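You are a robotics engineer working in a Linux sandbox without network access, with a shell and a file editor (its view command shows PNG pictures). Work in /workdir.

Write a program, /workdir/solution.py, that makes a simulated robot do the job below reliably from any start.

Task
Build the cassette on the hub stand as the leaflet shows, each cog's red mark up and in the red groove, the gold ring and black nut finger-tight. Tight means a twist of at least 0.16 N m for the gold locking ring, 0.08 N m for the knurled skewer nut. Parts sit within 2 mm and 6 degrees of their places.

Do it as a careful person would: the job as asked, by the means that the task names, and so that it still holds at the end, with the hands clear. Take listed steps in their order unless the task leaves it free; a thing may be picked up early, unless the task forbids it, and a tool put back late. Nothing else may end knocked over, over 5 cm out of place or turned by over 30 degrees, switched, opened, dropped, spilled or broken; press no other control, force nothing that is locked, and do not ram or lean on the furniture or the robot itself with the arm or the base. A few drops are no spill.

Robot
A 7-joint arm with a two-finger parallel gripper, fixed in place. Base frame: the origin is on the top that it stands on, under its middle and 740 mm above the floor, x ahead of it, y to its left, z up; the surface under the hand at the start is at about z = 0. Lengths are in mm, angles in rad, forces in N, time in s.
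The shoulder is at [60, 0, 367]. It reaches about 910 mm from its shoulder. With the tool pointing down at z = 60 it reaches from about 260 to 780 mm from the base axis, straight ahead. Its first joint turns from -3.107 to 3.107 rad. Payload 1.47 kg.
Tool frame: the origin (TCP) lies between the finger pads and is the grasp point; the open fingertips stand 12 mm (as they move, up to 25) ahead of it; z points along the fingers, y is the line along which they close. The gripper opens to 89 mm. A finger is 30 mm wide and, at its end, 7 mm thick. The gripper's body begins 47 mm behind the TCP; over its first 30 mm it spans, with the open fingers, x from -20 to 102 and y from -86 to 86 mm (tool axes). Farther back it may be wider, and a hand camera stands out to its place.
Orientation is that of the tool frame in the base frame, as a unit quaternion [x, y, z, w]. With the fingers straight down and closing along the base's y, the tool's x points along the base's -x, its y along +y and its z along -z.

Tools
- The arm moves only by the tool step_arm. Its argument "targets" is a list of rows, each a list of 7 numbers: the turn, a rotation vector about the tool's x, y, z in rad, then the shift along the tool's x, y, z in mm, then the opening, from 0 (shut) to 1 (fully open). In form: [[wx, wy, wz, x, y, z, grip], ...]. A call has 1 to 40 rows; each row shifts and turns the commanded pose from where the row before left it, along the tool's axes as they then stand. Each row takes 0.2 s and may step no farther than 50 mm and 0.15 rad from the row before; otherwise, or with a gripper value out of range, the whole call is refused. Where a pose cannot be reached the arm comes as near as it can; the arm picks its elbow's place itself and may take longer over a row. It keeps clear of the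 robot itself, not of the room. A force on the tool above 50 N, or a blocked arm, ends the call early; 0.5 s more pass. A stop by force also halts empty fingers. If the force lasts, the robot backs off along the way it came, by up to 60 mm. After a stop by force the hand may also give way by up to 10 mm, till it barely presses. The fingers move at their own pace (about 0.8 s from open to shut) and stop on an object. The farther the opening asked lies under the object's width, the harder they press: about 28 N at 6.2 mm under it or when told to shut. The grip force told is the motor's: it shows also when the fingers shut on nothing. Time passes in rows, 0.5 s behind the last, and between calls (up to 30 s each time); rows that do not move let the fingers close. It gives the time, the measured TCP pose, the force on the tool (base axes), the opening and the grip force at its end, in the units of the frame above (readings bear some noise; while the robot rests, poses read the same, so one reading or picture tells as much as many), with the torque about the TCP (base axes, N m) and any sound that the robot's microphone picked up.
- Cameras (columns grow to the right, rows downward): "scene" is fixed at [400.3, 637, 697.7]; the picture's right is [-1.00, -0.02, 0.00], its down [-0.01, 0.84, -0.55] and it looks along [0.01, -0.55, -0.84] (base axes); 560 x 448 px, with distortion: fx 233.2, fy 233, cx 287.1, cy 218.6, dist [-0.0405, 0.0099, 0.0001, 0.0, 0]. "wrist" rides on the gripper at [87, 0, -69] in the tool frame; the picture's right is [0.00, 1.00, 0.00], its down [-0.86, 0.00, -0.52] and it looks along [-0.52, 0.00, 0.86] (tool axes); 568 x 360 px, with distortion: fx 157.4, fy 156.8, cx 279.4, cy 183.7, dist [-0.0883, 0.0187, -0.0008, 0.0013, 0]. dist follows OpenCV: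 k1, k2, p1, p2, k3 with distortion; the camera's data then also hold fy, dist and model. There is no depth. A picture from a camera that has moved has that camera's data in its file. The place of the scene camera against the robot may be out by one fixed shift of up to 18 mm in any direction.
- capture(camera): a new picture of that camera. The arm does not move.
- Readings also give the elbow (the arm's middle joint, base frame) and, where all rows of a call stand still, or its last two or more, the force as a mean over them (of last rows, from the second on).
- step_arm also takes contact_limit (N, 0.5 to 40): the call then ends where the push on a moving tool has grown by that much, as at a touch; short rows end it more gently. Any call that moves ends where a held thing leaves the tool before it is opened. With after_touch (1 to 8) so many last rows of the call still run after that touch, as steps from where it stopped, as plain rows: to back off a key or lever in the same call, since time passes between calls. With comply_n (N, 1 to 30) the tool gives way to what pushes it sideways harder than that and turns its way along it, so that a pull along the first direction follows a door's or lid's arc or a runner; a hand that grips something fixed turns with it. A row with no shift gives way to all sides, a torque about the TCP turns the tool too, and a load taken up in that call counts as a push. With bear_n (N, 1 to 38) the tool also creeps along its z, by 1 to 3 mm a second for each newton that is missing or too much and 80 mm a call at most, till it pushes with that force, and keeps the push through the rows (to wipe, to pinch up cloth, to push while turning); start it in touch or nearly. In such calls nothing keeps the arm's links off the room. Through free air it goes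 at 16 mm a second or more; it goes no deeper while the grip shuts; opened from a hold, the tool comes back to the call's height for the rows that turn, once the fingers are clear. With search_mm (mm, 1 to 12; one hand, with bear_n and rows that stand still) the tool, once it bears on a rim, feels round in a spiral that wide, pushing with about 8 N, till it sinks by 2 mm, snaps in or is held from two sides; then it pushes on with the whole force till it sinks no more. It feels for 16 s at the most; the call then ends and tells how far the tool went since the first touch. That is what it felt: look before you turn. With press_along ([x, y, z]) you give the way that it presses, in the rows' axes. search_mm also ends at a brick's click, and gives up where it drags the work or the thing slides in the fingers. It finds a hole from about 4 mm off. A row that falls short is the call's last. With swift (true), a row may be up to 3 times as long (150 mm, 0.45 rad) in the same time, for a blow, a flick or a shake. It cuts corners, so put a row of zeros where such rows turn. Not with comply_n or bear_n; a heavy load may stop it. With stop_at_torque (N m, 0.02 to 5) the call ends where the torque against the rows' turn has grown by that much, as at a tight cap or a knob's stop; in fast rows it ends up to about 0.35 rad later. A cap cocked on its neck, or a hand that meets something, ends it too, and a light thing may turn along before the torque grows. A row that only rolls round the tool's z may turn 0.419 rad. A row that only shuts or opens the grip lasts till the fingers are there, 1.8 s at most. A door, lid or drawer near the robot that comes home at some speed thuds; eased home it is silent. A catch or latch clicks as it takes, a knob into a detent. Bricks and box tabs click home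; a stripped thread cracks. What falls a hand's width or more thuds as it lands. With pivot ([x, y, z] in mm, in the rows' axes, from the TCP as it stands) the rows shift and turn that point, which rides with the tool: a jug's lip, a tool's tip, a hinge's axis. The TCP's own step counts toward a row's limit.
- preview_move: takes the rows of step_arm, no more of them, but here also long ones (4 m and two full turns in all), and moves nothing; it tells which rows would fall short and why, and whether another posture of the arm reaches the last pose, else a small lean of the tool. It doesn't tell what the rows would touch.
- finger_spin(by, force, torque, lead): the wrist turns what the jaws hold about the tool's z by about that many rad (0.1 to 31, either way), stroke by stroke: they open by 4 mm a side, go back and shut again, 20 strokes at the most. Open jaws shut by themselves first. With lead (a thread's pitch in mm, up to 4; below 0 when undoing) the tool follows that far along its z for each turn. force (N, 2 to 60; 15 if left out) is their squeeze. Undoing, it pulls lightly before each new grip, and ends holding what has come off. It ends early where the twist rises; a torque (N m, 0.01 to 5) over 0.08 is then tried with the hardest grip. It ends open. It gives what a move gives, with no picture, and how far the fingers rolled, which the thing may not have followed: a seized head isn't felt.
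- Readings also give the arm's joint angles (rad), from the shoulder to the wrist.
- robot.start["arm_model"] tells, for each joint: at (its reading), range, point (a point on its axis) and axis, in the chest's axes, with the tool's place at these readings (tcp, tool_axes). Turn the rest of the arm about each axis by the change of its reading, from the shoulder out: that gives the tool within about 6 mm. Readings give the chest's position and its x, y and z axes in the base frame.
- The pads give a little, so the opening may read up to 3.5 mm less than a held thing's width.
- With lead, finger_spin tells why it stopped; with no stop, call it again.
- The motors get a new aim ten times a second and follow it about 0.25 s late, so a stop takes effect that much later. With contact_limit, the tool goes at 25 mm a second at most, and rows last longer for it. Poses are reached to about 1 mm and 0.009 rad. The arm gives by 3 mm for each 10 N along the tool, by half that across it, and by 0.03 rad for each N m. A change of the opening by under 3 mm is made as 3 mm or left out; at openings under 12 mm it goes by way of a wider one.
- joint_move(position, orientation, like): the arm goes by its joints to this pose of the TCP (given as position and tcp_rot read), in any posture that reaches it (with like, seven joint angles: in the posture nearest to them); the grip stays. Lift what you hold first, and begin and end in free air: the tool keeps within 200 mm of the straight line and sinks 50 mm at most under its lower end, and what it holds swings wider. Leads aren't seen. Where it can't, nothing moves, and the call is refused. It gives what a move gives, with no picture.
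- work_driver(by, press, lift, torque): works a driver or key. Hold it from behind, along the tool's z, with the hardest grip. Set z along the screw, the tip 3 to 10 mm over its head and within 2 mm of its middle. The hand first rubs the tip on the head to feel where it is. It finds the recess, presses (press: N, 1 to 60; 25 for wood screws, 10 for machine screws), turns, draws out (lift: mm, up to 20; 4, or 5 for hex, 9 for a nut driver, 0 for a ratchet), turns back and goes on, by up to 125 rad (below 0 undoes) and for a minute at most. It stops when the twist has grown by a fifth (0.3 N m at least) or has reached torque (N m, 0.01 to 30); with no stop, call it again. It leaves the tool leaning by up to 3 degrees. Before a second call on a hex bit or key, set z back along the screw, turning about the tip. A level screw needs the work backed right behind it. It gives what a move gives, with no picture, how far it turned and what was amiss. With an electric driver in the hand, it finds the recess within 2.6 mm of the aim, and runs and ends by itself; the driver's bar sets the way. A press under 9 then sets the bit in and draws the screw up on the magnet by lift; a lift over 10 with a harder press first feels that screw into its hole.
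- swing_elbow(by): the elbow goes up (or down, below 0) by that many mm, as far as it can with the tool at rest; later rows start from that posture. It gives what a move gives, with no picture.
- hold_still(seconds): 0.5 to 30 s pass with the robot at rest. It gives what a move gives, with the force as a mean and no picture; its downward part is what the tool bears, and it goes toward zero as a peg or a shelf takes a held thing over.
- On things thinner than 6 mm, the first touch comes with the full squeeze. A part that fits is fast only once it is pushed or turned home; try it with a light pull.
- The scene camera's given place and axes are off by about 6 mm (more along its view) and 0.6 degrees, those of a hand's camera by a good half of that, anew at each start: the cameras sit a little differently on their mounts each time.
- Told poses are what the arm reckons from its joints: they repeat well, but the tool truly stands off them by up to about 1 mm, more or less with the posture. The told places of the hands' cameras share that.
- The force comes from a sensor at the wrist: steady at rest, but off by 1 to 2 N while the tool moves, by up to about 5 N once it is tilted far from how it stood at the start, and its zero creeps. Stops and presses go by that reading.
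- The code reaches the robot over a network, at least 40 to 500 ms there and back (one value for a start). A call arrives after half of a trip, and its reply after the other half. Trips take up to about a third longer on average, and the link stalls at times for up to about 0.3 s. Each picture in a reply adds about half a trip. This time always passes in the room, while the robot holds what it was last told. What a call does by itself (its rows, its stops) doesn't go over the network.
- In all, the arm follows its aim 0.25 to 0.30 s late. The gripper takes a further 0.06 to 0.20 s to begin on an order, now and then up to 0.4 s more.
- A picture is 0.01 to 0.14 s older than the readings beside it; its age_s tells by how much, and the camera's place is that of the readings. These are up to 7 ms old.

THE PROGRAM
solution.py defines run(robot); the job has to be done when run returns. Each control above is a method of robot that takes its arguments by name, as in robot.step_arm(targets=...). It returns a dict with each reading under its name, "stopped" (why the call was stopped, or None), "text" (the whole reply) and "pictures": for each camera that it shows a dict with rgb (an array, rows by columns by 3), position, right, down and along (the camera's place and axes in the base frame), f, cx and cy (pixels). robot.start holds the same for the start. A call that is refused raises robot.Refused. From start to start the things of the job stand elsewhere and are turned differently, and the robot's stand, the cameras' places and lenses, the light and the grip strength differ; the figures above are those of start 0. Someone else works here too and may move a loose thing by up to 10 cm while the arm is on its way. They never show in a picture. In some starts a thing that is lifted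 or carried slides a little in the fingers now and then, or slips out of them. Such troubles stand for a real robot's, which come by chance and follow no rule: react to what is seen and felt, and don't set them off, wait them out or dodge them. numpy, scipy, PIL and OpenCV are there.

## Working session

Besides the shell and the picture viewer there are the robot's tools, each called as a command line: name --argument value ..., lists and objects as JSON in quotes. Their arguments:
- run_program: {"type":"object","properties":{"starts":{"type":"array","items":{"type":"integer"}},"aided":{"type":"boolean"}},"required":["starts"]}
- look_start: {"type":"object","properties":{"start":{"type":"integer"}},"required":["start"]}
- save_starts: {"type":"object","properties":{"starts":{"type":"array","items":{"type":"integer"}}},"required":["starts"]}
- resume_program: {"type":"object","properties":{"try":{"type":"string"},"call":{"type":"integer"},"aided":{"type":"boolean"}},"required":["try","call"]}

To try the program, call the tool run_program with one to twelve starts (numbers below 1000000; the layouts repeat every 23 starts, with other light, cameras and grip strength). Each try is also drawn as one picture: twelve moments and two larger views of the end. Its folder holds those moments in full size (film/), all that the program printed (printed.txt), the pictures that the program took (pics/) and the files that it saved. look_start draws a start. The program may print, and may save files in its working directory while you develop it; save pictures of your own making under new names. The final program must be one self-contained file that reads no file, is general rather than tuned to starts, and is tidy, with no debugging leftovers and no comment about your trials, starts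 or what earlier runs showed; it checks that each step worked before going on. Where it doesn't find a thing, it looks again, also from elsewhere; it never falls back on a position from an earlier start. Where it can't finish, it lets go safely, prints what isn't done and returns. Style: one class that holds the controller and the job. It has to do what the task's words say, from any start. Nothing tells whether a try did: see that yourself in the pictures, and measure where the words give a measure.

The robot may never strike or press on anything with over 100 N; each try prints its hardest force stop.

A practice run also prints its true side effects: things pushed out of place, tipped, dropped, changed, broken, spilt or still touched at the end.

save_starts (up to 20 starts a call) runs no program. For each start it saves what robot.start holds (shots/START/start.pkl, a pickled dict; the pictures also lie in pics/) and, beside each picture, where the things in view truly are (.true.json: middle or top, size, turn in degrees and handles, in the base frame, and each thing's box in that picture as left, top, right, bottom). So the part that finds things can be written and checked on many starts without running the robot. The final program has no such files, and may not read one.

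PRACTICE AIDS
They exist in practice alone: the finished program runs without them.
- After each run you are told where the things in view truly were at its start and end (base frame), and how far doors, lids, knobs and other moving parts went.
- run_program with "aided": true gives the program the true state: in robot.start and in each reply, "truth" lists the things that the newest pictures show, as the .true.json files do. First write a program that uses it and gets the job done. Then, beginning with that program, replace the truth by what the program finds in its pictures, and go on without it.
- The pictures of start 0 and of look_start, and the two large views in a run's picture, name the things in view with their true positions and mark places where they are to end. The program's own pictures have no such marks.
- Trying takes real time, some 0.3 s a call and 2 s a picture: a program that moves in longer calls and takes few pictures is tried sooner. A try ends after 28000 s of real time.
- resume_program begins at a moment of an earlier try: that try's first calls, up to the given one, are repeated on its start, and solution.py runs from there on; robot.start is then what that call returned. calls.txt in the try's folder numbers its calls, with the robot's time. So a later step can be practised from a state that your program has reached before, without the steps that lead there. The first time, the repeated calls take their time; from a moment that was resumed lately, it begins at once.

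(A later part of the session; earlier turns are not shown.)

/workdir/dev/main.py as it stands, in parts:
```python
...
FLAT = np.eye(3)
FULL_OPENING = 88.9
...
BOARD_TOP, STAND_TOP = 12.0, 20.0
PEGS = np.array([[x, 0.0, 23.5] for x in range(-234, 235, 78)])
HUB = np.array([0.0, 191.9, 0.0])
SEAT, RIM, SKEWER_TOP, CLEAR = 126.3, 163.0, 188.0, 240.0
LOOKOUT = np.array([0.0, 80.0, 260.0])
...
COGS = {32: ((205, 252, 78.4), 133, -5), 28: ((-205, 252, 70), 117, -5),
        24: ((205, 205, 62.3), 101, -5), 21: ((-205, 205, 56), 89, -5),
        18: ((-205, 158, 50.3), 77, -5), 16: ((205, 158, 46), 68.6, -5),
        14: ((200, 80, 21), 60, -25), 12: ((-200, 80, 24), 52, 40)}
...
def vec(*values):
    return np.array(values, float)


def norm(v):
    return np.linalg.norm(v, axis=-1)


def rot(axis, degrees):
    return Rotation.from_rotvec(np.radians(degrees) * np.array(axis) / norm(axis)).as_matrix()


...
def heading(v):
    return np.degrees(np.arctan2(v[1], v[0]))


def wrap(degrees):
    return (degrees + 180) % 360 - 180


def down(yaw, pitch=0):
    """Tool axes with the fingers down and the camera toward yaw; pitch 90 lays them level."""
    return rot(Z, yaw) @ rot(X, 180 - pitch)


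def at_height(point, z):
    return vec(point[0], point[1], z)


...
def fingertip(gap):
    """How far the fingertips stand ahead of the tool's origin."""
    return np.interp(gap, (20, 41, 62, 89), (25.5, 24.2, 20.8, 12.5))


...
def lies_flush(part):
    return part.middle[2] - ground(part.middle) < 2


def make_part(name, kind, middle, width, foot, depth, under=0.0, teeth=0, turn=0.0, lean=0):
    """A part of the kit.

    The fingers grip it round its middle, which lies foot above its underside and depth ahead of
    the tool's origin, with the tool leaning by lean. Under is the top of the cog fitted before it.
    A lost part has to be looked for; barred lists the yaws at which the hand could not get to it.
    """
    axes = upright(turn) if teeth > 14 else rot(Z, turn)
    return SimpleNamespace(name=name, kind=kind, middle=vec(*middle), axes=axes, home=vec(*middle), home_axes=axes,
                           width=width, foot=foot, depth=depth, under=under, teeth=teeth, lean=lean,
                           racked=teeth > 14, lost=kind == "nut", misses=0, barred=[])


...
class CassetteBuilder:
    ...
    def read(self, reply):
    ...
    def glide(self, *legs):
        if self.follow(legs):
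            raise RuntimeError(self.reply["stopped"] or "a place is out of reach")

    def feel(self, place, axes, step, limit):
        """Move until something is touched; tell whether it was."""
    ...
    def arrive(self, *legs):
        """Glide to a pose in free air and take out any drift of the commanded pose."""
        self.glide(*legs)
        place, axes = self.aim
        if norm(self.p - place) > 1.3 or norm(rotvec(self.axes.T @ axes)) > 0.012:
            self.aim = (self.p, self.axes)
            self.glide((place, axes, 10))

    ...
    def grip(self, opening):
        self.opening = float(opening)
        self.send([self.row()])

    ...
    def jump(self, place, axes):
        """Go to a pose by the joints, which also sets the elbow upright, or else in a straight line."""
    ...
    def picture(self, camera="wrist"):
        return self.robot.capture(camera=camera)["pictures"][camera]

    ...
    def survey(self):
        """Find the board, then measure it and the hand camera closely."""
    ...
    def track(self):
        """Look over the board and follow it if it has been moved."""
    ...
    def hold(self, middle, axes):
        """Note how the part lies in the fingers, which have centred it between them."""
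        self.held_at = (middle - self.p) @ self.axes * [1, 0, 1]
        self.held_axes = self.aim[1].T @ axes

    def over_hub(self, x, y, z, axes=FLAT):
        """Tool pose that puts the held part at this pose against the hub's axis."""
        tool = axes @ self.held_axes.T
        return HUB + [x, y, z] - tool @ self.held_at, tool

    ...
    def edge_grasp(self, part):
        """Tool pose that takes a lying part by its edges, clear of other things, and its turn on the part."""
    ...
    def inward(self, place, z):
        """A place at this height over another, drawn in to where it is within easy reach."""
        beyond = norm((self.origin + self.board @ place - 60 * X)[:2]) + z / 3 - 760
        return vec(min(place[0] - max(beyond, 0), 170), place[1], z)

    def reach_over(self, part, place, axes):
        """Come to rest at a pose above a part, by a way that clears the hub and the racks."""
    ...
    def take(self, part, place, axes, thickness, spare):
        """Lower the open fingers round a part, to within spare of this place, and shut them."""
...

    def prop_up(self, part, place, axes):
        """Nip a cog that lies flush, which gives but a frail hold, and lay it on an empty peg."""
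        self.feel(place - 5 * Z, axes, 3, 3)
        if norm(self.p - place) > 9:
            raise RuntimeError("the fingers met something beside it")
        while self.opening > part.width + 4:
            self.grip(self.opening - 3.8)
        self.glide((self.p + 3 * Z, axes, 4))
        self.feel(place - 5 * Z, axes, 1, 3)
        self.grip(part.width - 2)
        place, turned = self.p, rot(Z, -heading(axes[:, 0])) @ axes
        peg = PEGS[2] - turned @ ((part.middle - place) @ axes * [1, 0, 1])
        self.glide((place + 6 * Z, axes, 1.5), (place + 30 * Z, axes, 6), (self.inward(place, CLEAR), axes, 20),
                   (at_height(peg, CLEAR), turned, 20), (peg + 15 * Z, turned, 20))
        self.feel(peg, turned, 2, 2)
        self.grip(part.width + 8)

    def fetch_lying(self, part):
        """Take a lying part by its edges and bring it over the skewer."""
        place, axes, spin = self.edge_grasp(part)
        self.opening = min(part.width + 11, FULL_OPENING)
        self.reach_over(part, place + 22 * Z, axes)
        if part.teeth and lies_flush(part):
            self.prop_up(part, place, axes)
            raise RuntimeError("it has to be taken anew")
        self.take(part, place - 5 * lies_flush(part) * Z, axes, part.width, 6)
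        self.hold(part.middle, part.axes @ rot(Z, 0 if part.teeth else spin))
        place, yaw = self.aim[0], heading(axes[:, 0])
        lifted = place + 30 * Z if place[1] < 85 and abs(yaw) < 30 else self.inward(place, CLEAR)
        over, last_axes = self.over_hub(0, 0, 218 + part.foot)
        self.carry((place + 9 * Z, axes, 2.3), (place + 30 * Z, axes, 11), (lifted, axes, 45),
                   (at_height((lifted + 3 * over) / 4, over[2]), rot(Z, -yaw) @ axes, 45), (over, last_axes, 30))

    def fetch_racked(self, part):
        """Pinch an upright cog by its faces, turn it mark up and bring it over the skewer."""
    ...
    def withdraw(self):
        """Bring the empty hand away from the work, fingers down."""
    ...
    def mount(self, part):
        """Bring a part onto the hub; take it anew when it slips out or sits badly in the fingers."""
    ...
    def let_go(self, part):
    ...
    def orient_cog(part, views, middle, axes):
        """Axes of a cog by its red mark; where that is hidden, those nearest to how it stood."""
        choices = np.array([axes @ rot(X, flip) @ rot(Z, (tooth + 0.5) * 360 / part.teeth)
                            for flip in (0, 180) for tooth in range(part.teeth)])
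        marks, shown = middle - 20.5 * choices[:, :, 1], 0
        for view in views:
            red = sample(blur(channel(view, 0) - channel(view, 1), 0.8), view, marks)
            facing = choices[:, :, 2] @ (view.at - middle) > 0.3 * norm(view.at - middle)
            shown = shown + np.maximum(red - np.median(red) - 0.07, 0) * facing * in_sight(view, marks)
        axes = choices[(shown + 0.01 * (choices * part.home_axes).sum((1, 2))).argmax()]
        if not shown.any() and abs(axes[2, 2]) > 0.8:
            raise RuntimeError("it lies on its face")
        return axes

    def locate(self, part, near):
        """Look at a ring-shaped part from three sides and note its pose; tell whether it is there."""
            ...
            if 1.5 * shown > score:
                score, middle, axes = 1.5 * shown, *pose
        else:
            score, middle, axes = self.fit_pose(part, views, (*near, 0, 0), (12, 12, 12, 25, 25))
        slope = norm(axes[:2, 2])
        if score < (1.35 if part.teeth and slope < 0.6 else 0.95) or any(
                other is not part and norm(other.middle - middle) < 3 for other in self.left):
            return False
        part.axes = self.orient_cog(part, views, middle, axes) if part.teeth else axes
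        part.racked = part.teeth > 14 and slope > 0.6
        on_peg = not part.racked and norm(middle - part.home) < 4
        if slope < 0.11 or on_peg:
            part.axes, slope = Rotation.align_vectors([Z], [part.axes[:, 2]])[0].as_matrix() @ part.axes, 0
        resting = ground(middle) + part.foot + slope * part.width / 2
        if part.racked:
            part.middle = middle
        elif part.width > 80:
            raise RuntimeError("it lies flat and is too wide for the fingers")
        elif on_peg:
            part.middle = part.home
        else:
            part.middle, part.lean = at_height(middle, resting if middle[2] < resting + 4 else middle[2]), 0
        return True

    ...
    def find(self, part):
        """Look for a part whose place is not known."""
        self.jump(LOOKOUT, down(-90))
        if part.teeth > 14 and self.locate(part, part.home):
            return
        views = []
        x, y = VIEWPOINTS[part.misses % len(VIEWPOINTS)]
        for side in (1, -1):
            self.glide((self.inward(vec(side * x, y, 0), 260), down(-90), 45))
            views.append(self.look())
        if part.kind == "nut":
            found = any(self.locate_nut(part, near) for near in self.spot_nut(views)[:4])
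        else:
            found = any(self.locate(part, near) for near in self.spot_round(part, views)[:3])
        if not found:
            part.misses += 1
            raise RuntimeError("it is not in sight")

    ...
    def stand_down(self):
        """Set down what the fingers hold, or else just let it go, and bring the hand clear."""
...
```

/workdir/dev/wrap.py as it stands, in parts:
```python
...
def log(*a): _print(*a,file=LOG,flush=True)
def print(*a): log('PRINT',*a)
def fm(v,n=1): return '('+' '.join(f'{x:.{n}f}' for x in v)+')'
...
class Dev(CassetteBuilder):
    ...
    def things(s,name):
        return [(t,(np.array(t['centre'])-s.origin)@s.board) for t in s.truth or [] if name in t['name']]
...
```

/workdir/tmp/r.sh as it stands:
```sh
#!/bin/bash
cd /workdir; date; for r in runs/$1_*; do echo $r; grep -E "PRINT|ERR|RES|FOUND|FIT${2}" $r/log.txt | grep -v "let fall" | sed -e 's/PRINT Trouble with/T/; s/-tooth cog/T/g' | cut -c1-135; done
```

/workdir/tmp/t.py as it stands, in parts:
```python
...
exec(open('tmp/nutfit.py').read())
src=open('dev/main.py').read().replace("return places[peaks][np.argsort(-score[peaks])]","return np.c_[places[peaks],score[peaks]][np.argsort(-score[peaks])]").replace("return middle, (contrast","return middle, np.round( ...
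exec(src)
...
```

View /workdir/runs/061_start176/film.png

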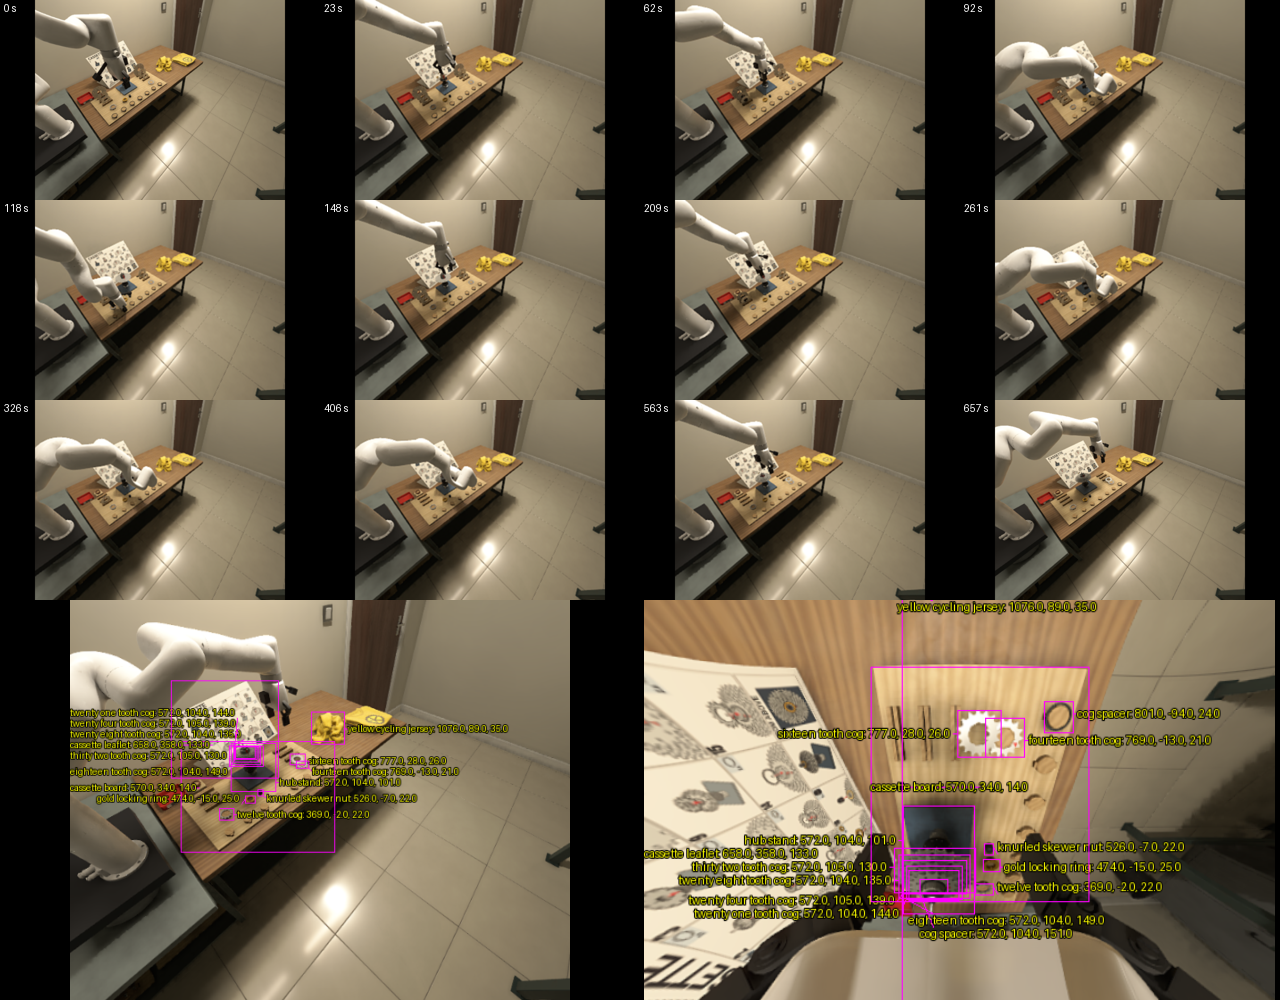

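```bash
cd /workdir && python - <<'E'
s=open('dev/main.py').read()
old=s[s.index('    def prop_up(self, part, place, axes):'):s.index('        place, yaw = self.aim[0], heading(axes[:, 0])')]
new='''    def nip(self, part, place, axes):
        """Take a cog that lies flush between the corners of the fingertips, which gives but a frail hold."""
        self.feel(place, axes, 3, 3)
        if norm(self.p - place) > 14:
            raise RuntimeError("the fingers met something beside it")
        while self.opening > part.width + 4:
            self.grip(self.opening - 3.8)
        self.glide((self.p + 3 * Z, axes, 4))
        self.feel(place, axes, 1, 3)
        self.grip(part.width - 2)
        self.way_back = [(*self.aim, 40)]

    def move_cog(self, part, height, middle, axes):
        """Carry the held cog at this height to a pose on a peg or in a rack's slot, and let it go there."""
        start, start_axes = self.aim
        place, axes = self.over_hub(*middle - HUB, axes)
        self.carry((start + 6 * Z, start_axes, 1.5), (start + 30 * Z, start_axes, 6),
                   (self.inward(start, height), start_axes, 20), (at_height(place, height), axes, 20))
        self.arrive((place + 21 * Z, axes, 20))
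        for aside in (0, 2, -2, 4, -4):
            self.glide((at_height(self.aim[0], place[2] + 21), axes, 5), (place + [0, aside, 21], axes, 5))
            self.feel(place + aside * Y, axes, 2, 2)
            if self.p[2] < place[2] + 9:
                part.middle = at_height(middle, middle[2])
                return self.let_go(part)
        raise RuntimeError("it could not be set down")

    def turn_over(self, part):
        """Turn a cog on a peg over: by a quarter into a rack and, in a new grip, by another onto the next peg."""
        axes = down(90) @ rot(Y, 55)
        slot = at_height(COGS[18][0], BOARD_TOP + part.width / 2)
        for shift, depth, middle in ((-9, 8.7, slot), (0, 6, PEGS[1])):
            place = part.middle - axes @ [shift, 0, fingertip(part.width) - depth]
            self.opening = min(part.width + 11, FULL_OPENING)
            self.arrive((self.aim[0] + 35 * Z, self.aim[1], 20), (place + 35 * Z, axes, 20))
            self.take(part, place, axes, part.width, 4)
            self.hold(part.middle, FLAT)
            self.move_cog(part, 115, middle, rot(X, -90))

    def fetch_lying(self, part):
        """Take a lying part by its edges and bring it over the skewer."""
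        place, axes, spin = self.edge_grasp(part)
        self.opening = min(part.width + 11, FULL_OPENING)
        self.reach_over(part, place + 22 * Z, axes)
        place, frail = place - 5 * lies_flush(part) * Z, part.teeth and lies_flush(part)
        if frail:
            self.nip(part, place, axes)
        else:
            self.take(part, place, axes, part.width, 6)
        self.hold(part.middle, part.axes @ rot(Z, 0 if part.teeth else spin))
        if frail or part.inverted:
            self.move_cog(part, CLEAR, PEGS[2], rot(Z, 90 % (360 / part.teeth) - spin))
            if part.inverted:
                self.turn_over(part)
            raise RuntimeError("it has to be taken anew")
'''
new=new.replace("at_height(middle, middle[2])","middle")
s=s.replace(old,new)
s=s.replace("racked=teeth > 14, lost=kind == \"nut\", misses=0","racked=teeth > 14, inverted=False, lost=kind == \"nut\", misses=0")
s=s.replace("""    A lost part has to be looked for; barred lists the yaws at which the hand could not get to it.
""","""    An inverted cog lies on its mark. A lost part has to be looked for; barred lists the yaws at
    which the hand could not get to it.
""")
s=s.replace('''        """Axes of a cog by its red mark; where that is hidden, those nearest to how it stood."""''',
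'''        """Axes of a cog by its red mark, else those nearest to how it stood, and whether it lies on that mark."""''')
s=s.replace('''        if not shown.any() and abs(axes[2, 2]) > 0.8:
            raise RuntimeError("it lies on its face")
        return axes
''','''        if not shown.any() and abs(axes[2, 2]) > 0.8:
            return axes @ rot(X, 180 * (axes[2, 2] < 0)), True
        return axes, False
''')
s=s.replace("        part.axes = self.orient_cog(part, views, middle, axes) if part.teeth else axes\n",
"        part.axes, part.inverted = self.orient_cog(part, views, middle, axes) if part.teeth else (axes, False)\n")
s=s.replace('''            raise RuntimeError("it lies flat and is too wide for the fingers")
''','''            raise RuntimeError("it lies flat and is too wide for the fingers")
        elif part.inverted and part.foot > 1:
            raise RuntimeError("it lies on its face and is too thick to be turned in a rack")
''')
s=s.replace("self.locate(part, part.home):","self.locate(part, part.home if part.racked else part.middle):")
open('dev/main.py','w').write(s)
G={}; exec(s,G); rot,down,X,Y=G['rot'],G['down'],G['X'],G['Y']
import numpy as np
print(np.allclose(rot(X,-90)@down(90)@rot(Y,55),down(90)@rot(Y,-35)), (down(90)@rot(Y,55)).round(2))
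E
cat > dev/e13.py <<'E'

class Dropped(Exception): pass
NAMES={32:'thirty two',28:'twenty eight',24:'twenty four',21:'twenty one',18:'eighteen',16:'sixteen',14:'fourteen',12:'twelve'}
class Exp(Dev):
    drop=None
    def show(s,part,cam='wrist'):
        s.picture(cam)
        for t,c in s.things(NAMES[part.teeth]): log('   SHOW',t['name'][:9],fm(c),'yaw',round(wrap(t['yaw']-s.fit[8])),'tilt',t['tilt'],t['foot_top_z'],'mine',fm(s.part()+HUB))
    def carry(s,*legs):
        if s.drop is None: return super().carry(*legs)
        p,a=s.aim
        if s.drop[0]=='away':
            s.glide(*legs[:2],(vec(p[0]*.8,80,250),down(0),50),(vec(s.drop[1],-230,200),down(0),50)); s.grip(20); raise Dropped
        dx,dy,tilt,spin=s.drop[1:]
        s.glide((p+40*Z,a,20),(p+vec(dx,dy,25),rot(Z,spin)@rot(X,tilt)@a,20)); s.grip(40)
        s.glide((s.p+vec(0,-25,60),s.axes,20)); raise Dropped
    def lose(s,part,how):
        s.drop=how; s.tag=part.name; log('== lose',part.name,how)
        try: s.fetch_racked(part)
        except Dropped: pass
        except RuntimeError as e: log('ERR',e); s.aim=(s.p,s.axes)
        s.drop=None; s.way_back=[]; s.withdraw(); s.jump(LOOKOUT,down(0)); part.lost=True
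    def move_cog(s,part,*a):
        s.show(part); super().move_cog(part,*a); s.show(part); log('Q',fm(s.joints,2))
def run(robot):
    s=Exp(robot); rng=np.random.default_rng(int(abs(robot.start['position'][0])*100)%9973); s.survey(); K=s.left
    s.withdraw(); s.track()
    C={p.teeth:p for p in K}
    for t,x in ((28,-50),(21,100)): s.lose(C[t],('away',x))
    s.left=[q for q in K if q.teeth not in(28,21) and not(q.kind=='spacer' and q.home[0]<-50)]
    for q in K[2],K[4]:
        s.drop=('away',0)
        try: s.fetch_lying(q)
        except Dropped: pass
        s.drop=None; s.way_back=[]; s.jump(LOOKOUT,down(0))
    for t in (18,16):
        part=C[t]; s.lose(part,('fall',rng.uniform(-8,8),rng.uniform(-50,-35),25,rng.uniform(-15,15))); s.show(part,'scene'); s.show(part)
        try:
            s.mount(part); s.let_go(part); s.glide((s.p+40*Z,s.axes,20)); log('RES ok',t)
        except RuntimeError as e: log('RES FAIL',t,e); s.stand_down()
        s.left=[q for q in s.left if q is not part]; s.withdraw(); s.jump(LOOKOUT,down(0))
E
cat dev/main.py dev/wrap.py dev/e13.py > solution.py; python -m py_compile solution.py; awk 'length>120' dev/main.py
```

```text
True [[ 0.    1.    0.  ]
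 [ 0.57 -0.    0.82]
 [ 0.82  0.   -0.57]]
```

run_program --starts '[176,186,177,184,179,182]' --aided true

```text
start 176: the program ran to its end; ended at 692 s after 366 calls; force stops 0; side effects: cog on the floor; cog on the floor; picture: runs/062_start176/film.png
truly, at the start (base frame, mm): cog spacer middle [333.0, -81.0, 24.0], turned -2.0 degrees; thirty two tooth cog middle [779.0, 158.0, 78.0], turned 178.0 degrees; cog spacer middle [411.0, -83.0, 24.0], turned -2.0 degrees; twenty eight tooth cog middle [369.0, 170.0, 70.0], turned 178.0 degrees; cog spacer middle [489.0, -86.0, 24.0], turned -2.0 degrees; twenty four tooth cog middle [777.0, 112.0, 62.0], turned 178.0 degrees; cog spacer middle [567.0, -88.0, 24.0], turned -2.0 degrees; twenty one tooth cog middle [367.0, 123.0, 56.0], turned 178.0 degrees; cog spacer middle [645.0, -90.0, 24.0], turned -2.0 degrees; eighteen tooth cog middle [366.0, 76.0, 50.0], turned 178.0 degrees; cog spacer middle [723.0, -92.0, 24.0], turned -2.0 degrees; sixteen tooth cog middle [776.0, 65.0, 46.0], turned 178.0 degrees; fourteen tooth cog middle [769.0, -13.0, 21.0], turned -27.0 degrees; twelve tooth cog middle [369.0, -2.0, 22.0], turned 38.0 degrees; gold locking ring middle [474.0, -15.0, 25.0], turned -2.0 degrees; knurled skewer nut middle [526.0, -7.0, 22.0], turned -109.0 degrees
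truly, at the end (base frame, mm): cog spacer middle [333.0, -81.0, 24.0], turned -2.0 degrees; thirty two tooth cog middle [779.0, 158.0, 79.0], turned 178.0 degrees; cog spacer middle [558.0, -21.0, 14.0], turned 0.0 degrees; twenty eight tooth cog middle [514.0, -398.0, -739.0], turned -170.0 degrees; cog spacer middle [358.0, 76.0, 84.0], turned -2.0 degrees; twenty four tooth cog middle [777.0, 112.0, 62.0], turned 178.0 degrees; cog spacer middle [567.0, -88.0, 24.0], turned -2.0 degrees; twenty one tooth cog middle [659.0, -431.0, -739.0], turned -171.0 degrees; cog spacer middle [645.0, -90.0, 24.0], turned -2.0 degrees; eighteen tooth cog middle [366.0, 76.0, 50.0], turned 178.0 degrees; cog spacer middle [723.0, -92.0, 24.0], turned -2.0 degrees; sixteen tooth cog middle [506.0, -60.0, 21.0], turned -130.0 degrees; cog spacer middle [801.0, -94.0, 24.0], turned -2.0 degrees; fourteen tooth cog middle [769.0, -12.0, 21.0], turned -29.0 degrees; twelve tooth cog middle [369.0, -2.0, 22.0], turned 38.0 degrees; gold locking ring middle [474.0, -15.0, 25.0], turned -2.0 degrees

start 186: the program crashed; ended at 706 s after 384 calls; force stops 0; side effects: cog on the floor; cog on the floor; cassette board is still touched; picture: runs/062_start186/film.png
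truly, at the start (base frame, mm): cog spacer middle [296.0, -106.0, 24.0], turned -4.0 degrees; thirty two tooth cog middle [752.0, 115.0, 78.0], turned 176.0 degrees; cog spacer middle [374.0, -111.0, 24.0], turned -4.0 degrees; twenty eight tooth cog middle [343.0, 143.0, 70.0], turned 176.0 degrees; cog spacer middle [452.0, -117.0, 24.0], turned -4.0 degrees; twenty four tooth cog middle [748.0, 68.0, 62.0], turned 176.0 degrees; cog spacer middle [529.0, -122.0, 24.0], turned -4.0 degrees; twenty one tooth cog middle [339.0, 97.0, 56.0], turned 176.0 degrees; cog spacer middle [607.0, -128.0, 24.0], turned -4.0 degrees; eighteen tooth cog middle [336.0, 50.0, 50.0], turned 176.0 degrees; cog spacer middle [685.0, -133.0, 24.0], turned -4.0 degrees; sixteen tooth cog middle [745.0, 21.0, 46.0], turned 176.0 degrees; cog spacer middle [763.0, -139.0, 24.0], turned -4.0 degrees; fourteen tooth cog middle [735.0, -56.0, 21.0], turned -29.0 degrees; twelve tooth cog middle [336.0, -28.0, 22.0], turned 36.0 degrees; gold locking ring middle [440.0, -46.0, 25.0], turned -4.0 degrees
truly, at the end (base frame, mm): cog spacer middle [298.0, -110.0, 24.0], turned -4.0 degrees; thirty two tooth cog middle [752.0, 114.0, 79.0], turned 176.0 degrees; cog spacer middle [525.0, -60.0, 14.0], turned -3.0 degrees; cog spacer middle [319.0, 74.0, 23.0], turned 35.0 degrees; twenty four tooth cog middle [749.0, 67.0, 62.0], turned 176.0 degrees; cog spacer middle [532.0, -125.0, 24.0], turned -4.0 degrees; twenty one tooth cog middle [621.0, -255.0, -739.0], turned 166.0 degrees; cog spacer middle [609.0, -130.0, 24.0], turned -4.0 degrees; eighteen tooth cog middle [337.0, 46.0, 50.0], turned 176.0 degrees; cog spacer middle [687.0, -135.0, 24.0], turned -4.0 degrees; sixteen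 tooth cog middle [335.0, 2.0, 22.0], turned -28.0 degrees; cog spacer middle [765.0, -139.0, 24.0], turned -4.0 degrees; fourteen tooth cog middle [736.0, -58.0, 21.0], turned -28.0 degrees; twelve tooth cog middle [337.0, -33.0, 22.0], turned 36.0 degrees; knurled skewer nut middle [566.0, -72.0, 22.0], turned 148.0 degrees; rusty bearing middle [348.0, 219.0, 24.0], turned 176.0 degrees
Traceback (most recent call last):
  File "solution.py", line 1300, in run
    s.left=[q for q in s.left if q is not part]; s.withdraw(); s.jump(LOOKOUT,down(0))
                                                 ~~~~~~~~~~^^
  File "solution.py", line 742, in withdraw
    self.glide((place - 48 * axes[:, 2] - 20 * X, swung, 15), (vec(-50, 60, 220), swung, 45))
    ~~~~~~~~~~^^^^^^^^^^^^^^^^^^^^^^^^^^^^^^^^^^^^^^^^^^^^^^^^^^^^^^^^^^^^^^^^^^^^^^^^^^^^^^^
  File "solution.py", line 282, in glide
    raise RuntimeError(self.reply["stopped"] or "a place is out of reach")
RuntimeError: stopped in row 2: the arm was blocked (hand on something outside); the commanded pose is now the measured one

start 177: the program ran to its end; ended at 754 s after 391 calls; force stops 0; side effects: cog on the floor; cog on the floor; picture: runs/062_start177/film.png
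truly, at the start (base frame, mm): cog spacer middle [287.0, -101.0, 24.0], turned 6.0 degrees; thirty two tooth cog middle [696.0, 197.0, 78.0], turned -174.0 degrees; cog spacer middle [364.0, -93.0, 24.0], turned 6.0 degrees; twenty eight tooth cog middle [288.0, 152.0, 70.0], turned -174.0 degrees; cog spacer middle [442.0, -84.0, 24.0], turned 6.0 degrees; twenty four tooth cog middle [701.0, 150.0, 62.0], turned -174.0 degrees; cog spacer middle [520.0, -76.0, 24.0], turned 6.0 degrees; twenty one tooth cog middle [293.0, 105.0, 56.0], turned -174.0 degrees; cog spacer middle [597.0, -67.0, 24.0], turned 6.0 degrees; eighteen tooth cog middle [299.0, 59.0, 50.0], turned -174.0 degrees; cog spacer middle [675.0, -59.0, 24.0], turned 6.0 degrees; sixteen tooth cog middle [706.0, 104.0, 46.0], turned -174.0 degrees; cog spacer middle [752.0, -50.0, 24.0], turned 6.0 degrees; fourteen tooth cog middle [710.0, 26.0, 21.0], turned -19.0 degrees; twelve tooth cog middle [312.0, -18.0, 22.0], turned 46.0 degrees; gold locking ring middle [417.0, -17.0, 25.0], turned 6.0 degrees
truly, at the end (base frame, mm): cog spacer middle [287.0, -101.0, 24.0], turned 6.0 degrees; thirty two tooth cog middle [696.0, 197.0, 79.0], turned -174.0 degrees; cog spacer middle [513.0, 4.0, 14.0], turned 6.0 degrees; cog spacer middle [306.0, 87.0, 23.0], turned 6.0 degrees; twenty four tooth cog middle [701.0, 150.0, 62.0], turned -174.0 degrees; cog spacer middle [520.0, -76.0, 24.0], turned 6.0 degrees; cog spacer middle [597.0, -67.0, 24.0], turned 6.0 degrees; eighteen tooth cog middle [299.0, 59.0, 50.0], turned -174.0 degrees; cog spacer middle [675.0, -59.0, 24.0], turned 6.0 degrees; sixteen tooth cog middle [298.0, 18.0, 27.0], turned -121.0 degrees; cog spacer middle [752.0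, -50.0, 24.0], turned 6.0 degrees; fourteen tooth cog middle [710.0, 25.0, 21.0], turned -17.0 degrees; twelve tooth cog middle [313.0, -19.0, 22.0], turned 45.0 degrees; gold locking ring middle [418.0, -17.0, 25.0], turned 6.0 degrees; knurled skewer nut middle [576.0, -116.0, 10.0], turned -167.0 degrees; hub stand middle [499.0, 115.0, 101.0], turned 6.0 degrees

start 184: the program ran to its end; ended at 944 s after 469 calls; force stops 0; side effects: cog on the floor; cog on the floor; picture: runs/062_start184/film.png
truly, at the start (base frame, mm): cog spacer middle [322.0, 107.0, 24.0], turned 41.0 degrees; thirty two tooth cog middle [486.0, 586.0, 78.0], turned -139.0 degrees; cog spacer middle [381.0, 159.0, 24.0], turned 41.0 degrees; twenty eight tooth cog middle [178.0, 316.0, 70.0], turned -139.0 degrees; cog spacer middle [440.0, 210.0, 24.0], turned 41.0 degrees; twenty four tooth cog middle [517.0, 551.0, 62.0], turned -139.0 degrees; cog spacer middle [498.0, 262.0, 24.0], turned 41.0 degrees; twenty one tooth cog middle [209.0, 280.0, 56.0], turned -139.0 degrees; cog spacer middle [557.0, 313.0, 24.0], turned 41.0 degrees; eighteen tooth cog middle [240.0, 245.0, 50.0], turned -139.0 degrees; cog spacer middle [615.0, 365.0, 24.0], turned 41.0 degrees; sixteen tooth cog middle [548.0, 515.0, 46.0], turned -139.0 degrees; cog spacer middle [674.0, 416.0, 24.0], turned 41.0 degrees; fourteen tooth cog middle [596.0, 454.0, 21.0], turned 16.0 degrees; twelve tooth cog middle [295.0, 190.0, 22.0], turned 81.0 degrees; gold locking ring middle [381.0, 251.0, 25.0], turned 41.0 degrees
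truly, at the end (base frame, mm): cog spacer middle [332.0, 123.0, 24.0], turned 45.0 degrees; thirty two tooth cog middle [466.0, 612.0, 78.0], turned -135.0 degrees; cog spacer middle [442.0, 336.0, 14.0], turned 43.0 degrees; cog spacer middle [216.0, 195.0, 14.0], turned -92.0 degrees; twenty four tooth cog middle [502.0, 576.0, 62.0], turned -136.0 degrees; cog spacer middle [499.0, 287.0, 24.0], turned 45.0 degrees; cog spacer middle [554.0, 342.0, 24.0], turned 45.0 degrees; eighteen tooth cog middle [386.0, 403.0, 127.0], turned 33.0 degrees; cog spacer middle [610.0, 397.0, 24.0], turned 45.0 degrees; sixteen tooth cog middle [488.0, 581.0, 44.0], turned 41.0 degrees; cog spacer middle [665.0, 451.0, 24.0], turned 45.0 degrees; fourteen tooth cog middle [584.0, 484.0, 21.0], turned 20.0 degrees; twelve tooth cog middle [300.0, 203.0, 22.0], turned 85.0 degrees; gold locking ring middle [382.0, 270.0, 25.0], turned 45.0 degrees; knurled skewer nut middle [262.0, 376.0, 22.0], turned 65.0 degrees; hub stand middle [386.0, 403.0, 101.0], turned 33.0 degrees

start 179: the program ran to its end; ended at 807 s after 439 calls; force stops 0; side effects: cog on the floor; picture: runs/062_start179/film.png
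truly, at the start (base frame, mm): cog spacer middle [347.0, -181.0, 24.0], turned 3.0 degrees; thirty two tooth cog middle [772.0, 93.0, 78.0], turned -177.0 degrees; cog spacer middle [425.0, -177.0, 24.0], turned 3.0 degrees; twenty eight tooth cog middle [363.0, 72.0, 70.0], turned -177.0 degrees; cog spacer middle [503.0, -173.0, 24.0], turned 3.0 degrees; twenty four tooth cog middle [775.0, 47.0, 62.0], turned -177.0 degrees; cog spacer middle [581.0, -169.0, 24.0], turned 3.0 degrees; twenty one tooth cog middle [365.0, 25.0, 56.0], turned -177.0 degrees; cog spacer middle [659.0, -165.0, 24.0], turned 3.0 degrees; eighteen tooth cog middle [368.0, -22.0, 50.0], turned -177.0 degrees; cog spacer middle [736.0, -161.0, 24.0], turned 3.0 degrees; sixteen tooth cog middle [777.0, 0.0, 46.0], turned -177.0 degrees; cog spacer middle [814.0, -156.0, 24.0], turned 3.0 degrees; fourteen tooth cog middle [776.0, -78.0, 21.0], turned -22.0 degrees; twelve tooth cog middle [377.0, -99.0, 22.0], turned 43.0 degrees; gold locking ring middle [482.0, -104.0, 25.0], turned 3.0 degrees
truly, at the end (base frame, mm): cog spacer middle [350.0, -186.0, 24.0], turned 4.0 degrees; thirty two tooth cog middle [772.0, 92.0, 79.0], turned -176.0 degrees; cog spacer middle [511.0, -129.0, 14.0], turned 6.0 degrees; cog spacer middle [315.0, 37.0, 22.0], turned 54.0 degrees; twenty four tooth cog middle [775.0, 45.0, 62.0], turned -176.0 degrees; cog spacer middle [584.0, -167.0, 21.0], turned -12.0 degrees; twenty one tooth cog middle [587.0, -135.0, 21.0], turned 171.0 degrees; cog spacer middle [661.0, -167.0, 24.0], turned 4.0 degrees; eighteen tooth cog middle [505.0, -166.0, 23.0], turned -176.0 degrees; cog spacer middle [739.0, -162.0, 24.0], turned 4.0 degrees; sixteen tooth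 cog middle [372.0, -70.0, 22.0], turned -42.0 degrees; cog spacer middle [817.0, -157.0, 24.0], turned 4.0 degrees; fourteen tooth cog middle [778.0, -80.0, 21.0], turned -23.0 degrees; twelve tooth cog middle [379.0, -104.0, 22.0], turned 44.0 degrees; gold locking ring middle [484.0, -107.0, 25.0], turned 4.0 degrees; knurled skewer nut middle [610.0, -79.0, 22.0], turned -6.0 degrees

start 182: the program ran to its end; ended at 725 s after 379 calls; force stops 0; side effects: cog on the floor; cog on the floor; picture: runs/062_start182/film.png
truly, at the start (base frame, mm): cog spacer middle [334.0, 78.0, 24.0], turned 39.0 degrees; thirty two tooth cog middle [518.0, 550.0, 78.0], turned -141.0 degrees; cog spacer middle [395.0, 127.0, 24.0], turned 39.0 degrees; twenty eight tooth cog middle [199.0, 292.0, 70.0], turned -141.0 degrees; cog spacer middle [456.0, 176.0, 24.0], turned 39.0 degrees; twenty four tooth cog middle [547.0, 513.0, 62.0], turned -141.0 degrees; cog spacer middle [516.0, 225.0, 24.0], turned 39.0 degrees; twenty one tooth cog middle [228.0, 255.0, 56.0], turned -141.0 degrees; cog spacer middle [577.0, 274.0, 24.0], turned 39.0 degrees; eighteen tooth cog middle [258.0, 219.0, 50.0], turned -141.0 degrees; cog spacer middle [638.0, 323.0, 24.0], turned 39.0 degrees; sixteen tooth cog middle [577.0, 477.0, 46.0], turned -141.0 degrees; cog spacer middle [698.0, 372.0, 24.0], turned 39.0 degrees; fourteen tooth cog middle [622.0, 413.0, 21.0], turned 14.0 degrees; twelve tooth cog middle [311.0, 162.0, 22.0], turned 79.0 degrees; gold locking ring middle [399.0, 220.0, 25.0], turned 39.0 degrees
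truly, at the end (base frame, mm):
```

```bash
cd /workdir && tmp/r.sh 062 NONE
```

```text
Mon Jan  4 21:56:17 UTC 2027
runs/062_start176
ERR the fingers did not get it
FOUND (-209.0 158.1 49.5) n (0.00 -1.00 0.00) mark (0.03 0.00 1.00) ['eighteen (-205.5 158.8 50.0) yaw 179 tilt 90']
T the 18T: the fingers met something beside it
FOUND (-208.8 157.9 49.5) n (0.00 -1.00 0.01) mark (0.03 0.01 1.00) ['eighteen (-205.5 158.8 50.0) yaw 179 tilt 90']
T the 18T: the fingers met something beside it
FOUND (-207.9 158.1 49.5) n (0.00 -1.00 -0.00) mark (0.03 -0.00 1.00) ['eighteen (-205.5 158.8 50.0) yaw 179 tilt 90']
T the 18T: the fingers met something beside it
FOUND (-207.3 159.1 51.5) n (0.00 -1.00 0.00) mark (0.01 0.00 1.00) ['eighteen (-205.5 158.8 50.0) yaw 179 tilt 90']
T the 18T: the fingers met something beside it
FOUND (-206.3 158.2 49.5) n (0.00 -1.00 -0.00) mark (-0.03 -0.00 1.00) ['eighteen (-205.5 158.8 50.0) yaw 179 tilt 90']
T the 18T: the fingers met something beside it
FOUND (-206.2 159.3 49.5) n (0.00 -1.00 0.03) mark (-0.04 0.03 1.00) ['eighteen (-205.5 159.8 50.0) yaw -180 tilt 88']
T the 18T: the fingers met something beside it
RES FAIL 18 the 18T could not be fitted
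FOUND (194.5 109.5 23.1) n (-0.07 0.28 0.96) mark (0.05 0.96 -0.28) ['sixteen t(193.9 110.0 21.0) yaw 178 tilt 166']
T the 16T: stopped in row 31: the held thing left the tool; the commanded pose is now the measured one
FOUND (197.3 80.3 34.2) n (0.06 -0.49 0.87) mark (-0.24 0.84 0.49) ['fourteen (198.6 80.1 21.0) yaw -25 tilt 0']
T the 16T: the fingers did not get it
FOUND (197.4 80.2 30.1) n (-0.04 -0.50 0.87) mark (-0.24 0.85 0.48) ['fourteen (198.6 80.1 21.0) yaw -25 tilt 0']
T the 16T: the fingers did not get it
FOUND (196.3 83.7 19.3) n (-0.17 0.07 0.98) mark (-0.50 -0.87 -0.02) ['fourteen (198.6 81.1 21.0) yaw -28 tilt 0']
T the 16T: the fingers did not get it
FOUND (198.9 81.8 30.6) n (0.21 -0.47 0.86) mark (-0.56 -0.77 -0.29) ['fourteen (198.6 81.1 21.0) yaw -28 tilt 0']
T the 16T: the fingers did not get it
FOUND (198.8 81.8 30.7) n (0.19 -0.48 0.86) mark (-0.17 0.84 0.51) ['fourteen (199.6 81.1 21.0) yaw -28 tilt 0']
T the 16T: the fingers did not get it
RES FAIL 16 the 16T could not be fitted
runs/062_start177
ERR the fingers did not get it
FOUND (-208.3 158.8 50.7) n (0.00 -1.00 0.03) mark (0.15 0.03 0.99) ['eighteen (-205.3 158.3 50.0) yaw 180 tilt 90']
T the 18T: the fingers met something beside it
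FOUND (-205.6 156.2 50.8) n (0.00 -1.00 -0.03) mark (-0.11 -0.03 0.99) ['eighteen (-204.3 158.1 50.0) yaw 180 tilt 90']
T the 18T: the fingers met something beside it
FOUND (-205.6 156.3 50.7) n (0.00 -1.00 -0.03) mark (-0.11 -0.03 0.99) ['eighteen (-204.3 158.1 50.0) yaw 180 tilt 90']
T the 18T: the fingers met something beside it
FOUND (-204.6 155.8 51.5) n (0.00 -1.00 -0.03) mark (-0.15 -0.03 0.99) ['eighteen (-204.3 158.1 50.0) yaw 180 tilt 90']
T the 18T: the fingers met something beside it
FOUND (-205.1 159.3 51.5) n (0.00 -1.00 0.02) mark (0.02 0.02 1.00) ['eighteen (-204.3 158.1 50.0) yaw 180 tilt 90']
T the 18T: the fingers met something beside it
FOUND (-205.2 159.1 51.5) n (0.00 -1.00 -0.00) mark (0.02 -0.00 1.00) ['eighteen (-204.3 158.1 50.0) yaw 180 tilt 90']
T the 18T: the fingers met something beside it
RES FAIL 18 the 18T could not be fitted
FOUND (198.9 108.4 22.8) n (-0.00 0.29 0.96) mark (-0.07 0.96 -0.29) ['sixteen t(198.5 107.7 21.0) yaw 162 tilt 165']
T the 16T: stopped in row 8: the arm was blocked (arm near the robot's body); the commanded pose is now the measured one
FOUND (-201.4 165.2 35.7) n (-0.17 -0.14 0.98) mark (-0.43 0.90 0.05) []
T the 16T: the fingers did not get it
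FOUND (-197.3 164.7 51.0) n (-0.14 0.01 0.99) mark (-0.03 1.00 -0.01) ['eighteen (-204.3 158.1 50.0) yaw 180 tilt 90']
T the 16T: the fingers did not get it
FOUND (-196.8 164.9 51.3) n (-0.12 -0.01 0.99) mark (-0.03 1.00 0.00) ['eighteen (-204.3 158.1 50.0) yaw 180 tilt 90']
T the 16T: the fingers did not get it
FOUND (-196.7 164.7 51.5) n (-0.13 -0.00 0.99) mark (-0.03 1.00 -0.00) ['eighteen (-204.3 158.1 50.0) yaw 180 tilt 90']
T the 16T: the fingers did not get it
FOUND (-197.2 164.8 50.8) n (-0.14 -0.01 0.99) mark (-0.02 1.00 0.01) ['eighteen (-204.3 158.1 50.0) yaw 180 tilt 90']
T the 16T: the fingers did not get it
RES FAIL 16 the 16T could not be fitted
runs/062_start179
ERR a place is out of reach
ERR the fingers did not get it
FOUND (-205.3 158.2 49.5) n (0.00 -1.00 0.01) mark (-0.04 0.01 1.00) ['eighteen (-205.4 157.9 50.0) yaw 180 tilt 90']
T the 18T: the fingers met something beside it
FOUND (-205.6 158.6 49.5) n (0.00 -1.00 0.01) mark (-0.05 0.01 1.00) ['eighteen (-205.4 157.9 50.0) yaw 180 tilt 90']
T the 18T: the fingers met something beside it
FOUND (-205.3 158.4 49.5) n (0.00 -1.00 0.02) mark (-0.06 0.02 1.00) ['eighteen (-205.4 157.9 50.0) yaw 180 tilt 90']
T the 18T: the fingers met something beside it
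FOUND (-205.1 158.5 49.5) n (0.00 -1.00 0.02) mark (-0.03 0.02 1.00) ['eighteen (-205.4 157.9 50.0) yaw 180 tilt 90']
T the 18T: the fingers met something beside it
FOUND (-205.2 157.8 49.5) n (0.00 -1.00 0.02) mark (-0.08 0.02 1.00) ['eighteen (-205.4 157.9 50.0) yaw 180 tilt 90']
T the 18T: the fingers met something beside it
FOUND (-204.4 158.3 51.2) n (0.00 -1.00 0.03) mark (-0.11 0.03 0.99) ['eighteen (-205.4 157.9 50.0) yaw 180 tilt 90']
T the 18T: the fingers met something beside it
RES FAIL 18 the 18T could not be fitted
FOUND (198.4 108.9 22.5) n (-0.00 0.28 0.96) mark (-0.09 0.96 -0.28) ['sixteen t(197.6 108.5 22.0) yaw 163 tilt 165']
T the 16T: it could not be set down
FOUND (-67.3 5.5 37.2) n (0.32 0.36 0.87) mark (0.30 0.84 -0.46) []
T the 16T: the fingers did not get it
FOUND (-64.7 10.6 47.9) n (-0.52 -0.47 -0.72) mark (-0.20 -0.75 0.63) []
T the 16T: the fingers did not get it
FOUND (-205.9 116.2 27.5) n (-0.00 -0.00 1.00) mark (0.08 1.00 0.00) ['sixteen t(-206.5 116.3 27.0) yaw -118 tilt 177']
T the 16T: it could not be set down
FOUND (-76.5 -0.1 30.5) n (-0.00 0.00 1.00) mark (-0.07 1.00 -0.00) ['eighteen (-79.2 4.3 24.0) yaw 175 tilt 175']
T the 16T: the fingers did not get it
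FOUND (-76.7 -0.2 30.7) n (-0.00 0.00 1.00) mark (-0.06 1.00 -0.00) ['eighteen (-79.2 4.3 24.0) yaw 174 tilt 175']
T the 16T: the fingers did not get it
RES FAIL 16 the 16T could not be fitted
runs/062_start182
ERR the fingers did not get it
FOUND (-206.5 158.4 49.5) n (0.00 -1.00 -0.02) mark (-0.06 -0.02 1.00) []
T the 18T: the fingers met something beside it
FOUND (-206.4 158.2 49.5) n (0.00 -1.00 -0.02) mark (-0.07 -0.02 1.00) []
T the 18T: the fingers met something beside it
FOUND (-206.9 158.4 49.5) n (0.00 -1.00 -0.02) mark (-0.06 -0.02 1.00) []
T the 18T: the fingers met something beside it
FOUND (-206.3 157.8 49.5) n (0.00 -1.00 -0.01) mark (-0.08 -0.01 1.00) []
T the 18T: the fingers met something beside it
FOUND (-206.1 157.9 49.5) n (0.00 -1.00 -0.00) mark (-0.07 -0.00 1.00) []
T the 18T: the fingers met something beside it
FOUND (-206.2 158.1 49.5) n (0.00 -1.00 -0.01) mark (-0.07 -0.01 1.00) []
T the 18T: the fingers met something beside it
RES FAIL 18 the 18T could not be fitted
FOUND (195.7 107.1 23.0) n (-0.06 0.28 0.96) mark (0.22 0.94 -0.26) []
T the 16T: it could not be set down
T the 16T: stopped in row 2: the held thing left the tool; the commanded pose is now the measured one
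FOUND (-212.9 157.6 28.3) n (-0.34 -0.29 0.90) mark (0.63 0.64 0.44) []
T the 16T: the fingers did not get it
FOUND (-204.2 164.3 49.0) n (-0.03 -0.39 0.92) mark (-0.22 0.90 0.37) []
T the 16T: the fingers did not get it
FOUND (-207.3 172.9 73.1) n (-0.43 -0.28 0.86) mark (0.61 0.61 0.51) []
T the 16T: the fingers did not get it
FOUND (-200.5 177.0 93.8) n (-0.42 -0.26 0.87) mark (0.13 0.93 0.34) []
T the 16T: the fingers did not get it
RES FAIL 16 the 16T could not be fitted
runs/062_start184
ERR the fingers did not get it
FOUND (-204.8 157.9 49.5) n (0.00 -1.00 0.01) mark (-0.12 0.01 0.99) ['eighteen (-204.2 158.5 50.0) yaw 180 tilt 90']
T the 18T: the fingers met something beside it
FOUND (-205.9 159.1 49.5) n (0.00 -1.00 -0.03) mark (-0.12 -0.03 0.99) ['eighteen (-204.2 158.5 50.0) yaw 180 tilt 90']
RES ok 18
FOUND (195.2 112.3 21.0) n (-0.04 0.23 0.97) mark (0.23 0.95 -0.21) ['sixteen t(196.2 112.6 21.0) yaw 168 tilt 166']
T the 16T: it could not be set down
FOUND (-77.4 0.2 22.6) n (-0.00 -0.00 1.00) mark (-0.37 0.93 0.00) ['sixteen t(-75.7 0.2 23.0) yaw -113 tilt 173']
T the 16T: it could not be set down
FOUND (-78.1 0.0 23.0) n (0.00 -0.00 1.00) mark (-0.03 1.00 0.00) ['sixteen t(-77.1 0.1 23.0) yaw -88 tilt 180']
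T the 16T: it could not be set down
FOUND (-78.5 -0.4 22.9) n (0.00 0.00 1.00) mark (-0.01 1.00 0.00) ['sixteen t(-77.1 0.1 23.0) yaw -44 tilt 180']
T the 16T: it could not be set down
FOUND (-78.5 -0.3 22.8) n (0.00 -0.00 1.00) mark (0.03 1.00 0.00) ['sixteen t(-77.1 0.1 23.0) yaw -1 tilt 180']
T the 16T: it could not be set down
FOUND (-78.8 -0.3 23.0) n (0.00 -0.00 1.00) mark (-0.01 1.00 0.00) ['sixteen t(-77.1 0.1 23.0) yaw -44 tilt 180']
T the 16T: it could not be set down
RES FAIL 16 the 16T could not be fitted
runs/062_start186
ERR the fingers did not get it
FOUND (-206.0 158.6 49.5) n (0.00 -1.00 0.02) mark (-0.06 0.02 1.00) ['eighteen (-204.7 158.4 50.0) yaw 180 tilt 90']
T the 18T: the fingers met something beside it
FOUND (-205.8 158.6 49.5) n (0.00 -1.00 0.02) mark (-0.05 0.02 1.00) ['eighteen (-204.7 158.4 50.0) yaw 180 tilt 90']
T the 18T: the fingers met something beside it
FOUND (-206.1 159.3 50.6) n (0.00 -1.00 -0.01) mark (-0.03 -0.01 1.00) ['eighteen (-204.7 158.4 50.0) yaw 180 tilt 90']
T the 18T: the fingers met something beside it
FOUND (-206.8 158.4 49.9) n (0.00 -1.00 0.01) mark (-0.04 0.01 1.00) ['eighteen (-204.7 158.4 50.0) yaw 180 tilt 90']
T the 18T: the fingers met something beside it
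FOUND (-206.0 158.9 51.0) n (0.00 -1.00 0.03) mark (-0.05 0.03 1.00) ['eighteen (-204.7 158.4 50.0) yaw 180 tilt 90']
T the 18T: the fingers met something beside it
FOUND (-206.4 160.2 49.5) n (0.00 -1.00 0.03) mark (-0.05 0.03 1.00) ['eighteen (-204.8 159.4 50.0) yaw 180 tilt 88']
T the 18T: the fingers met something beside it
RES FAIL 18 the 18T could not be fitted
FOUND (193.6 106.1 23.0) n (-0.04 0.29 0.96) mark (0.13 0.95 -0.28) ['sixteen t(193.9 105.8 22.0) yaw 173 tilt 165']
T the 16T: it could not be set down
FOUND (-76.1 10.2 51.4) n (0.59 -0.30 0.75) mark (-0.20 0.85 0.49) []
T the 16T: the fingers did not get it
FOUND (-201.7 118.7 26.7) n (-0.00 0.00 1.00) mark (-0.03 1.00 -0.00) ['sixteen t(-200.8 117.6 27.0) yaw -111 tilt 177']
T the 16T: it could not be set down
T the 16T: stopped in row 3: the held thing left the tool; the commanded pose is now the measured one
FOUND (-212.3 188.4 44.2) n (0.44 -0.05 -0.89) mark (0.26 -0.95 0.18) []
T the 16T: stopped in row 21: the arm was blocked (hand on something outside); the commanded pose is now the measured one
T the 16T: stopped in row 2: the arm was blocked (hand on something outside); the commanded pose is now the measured one
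RES FAIL 16 the 16T could not be fitted
```

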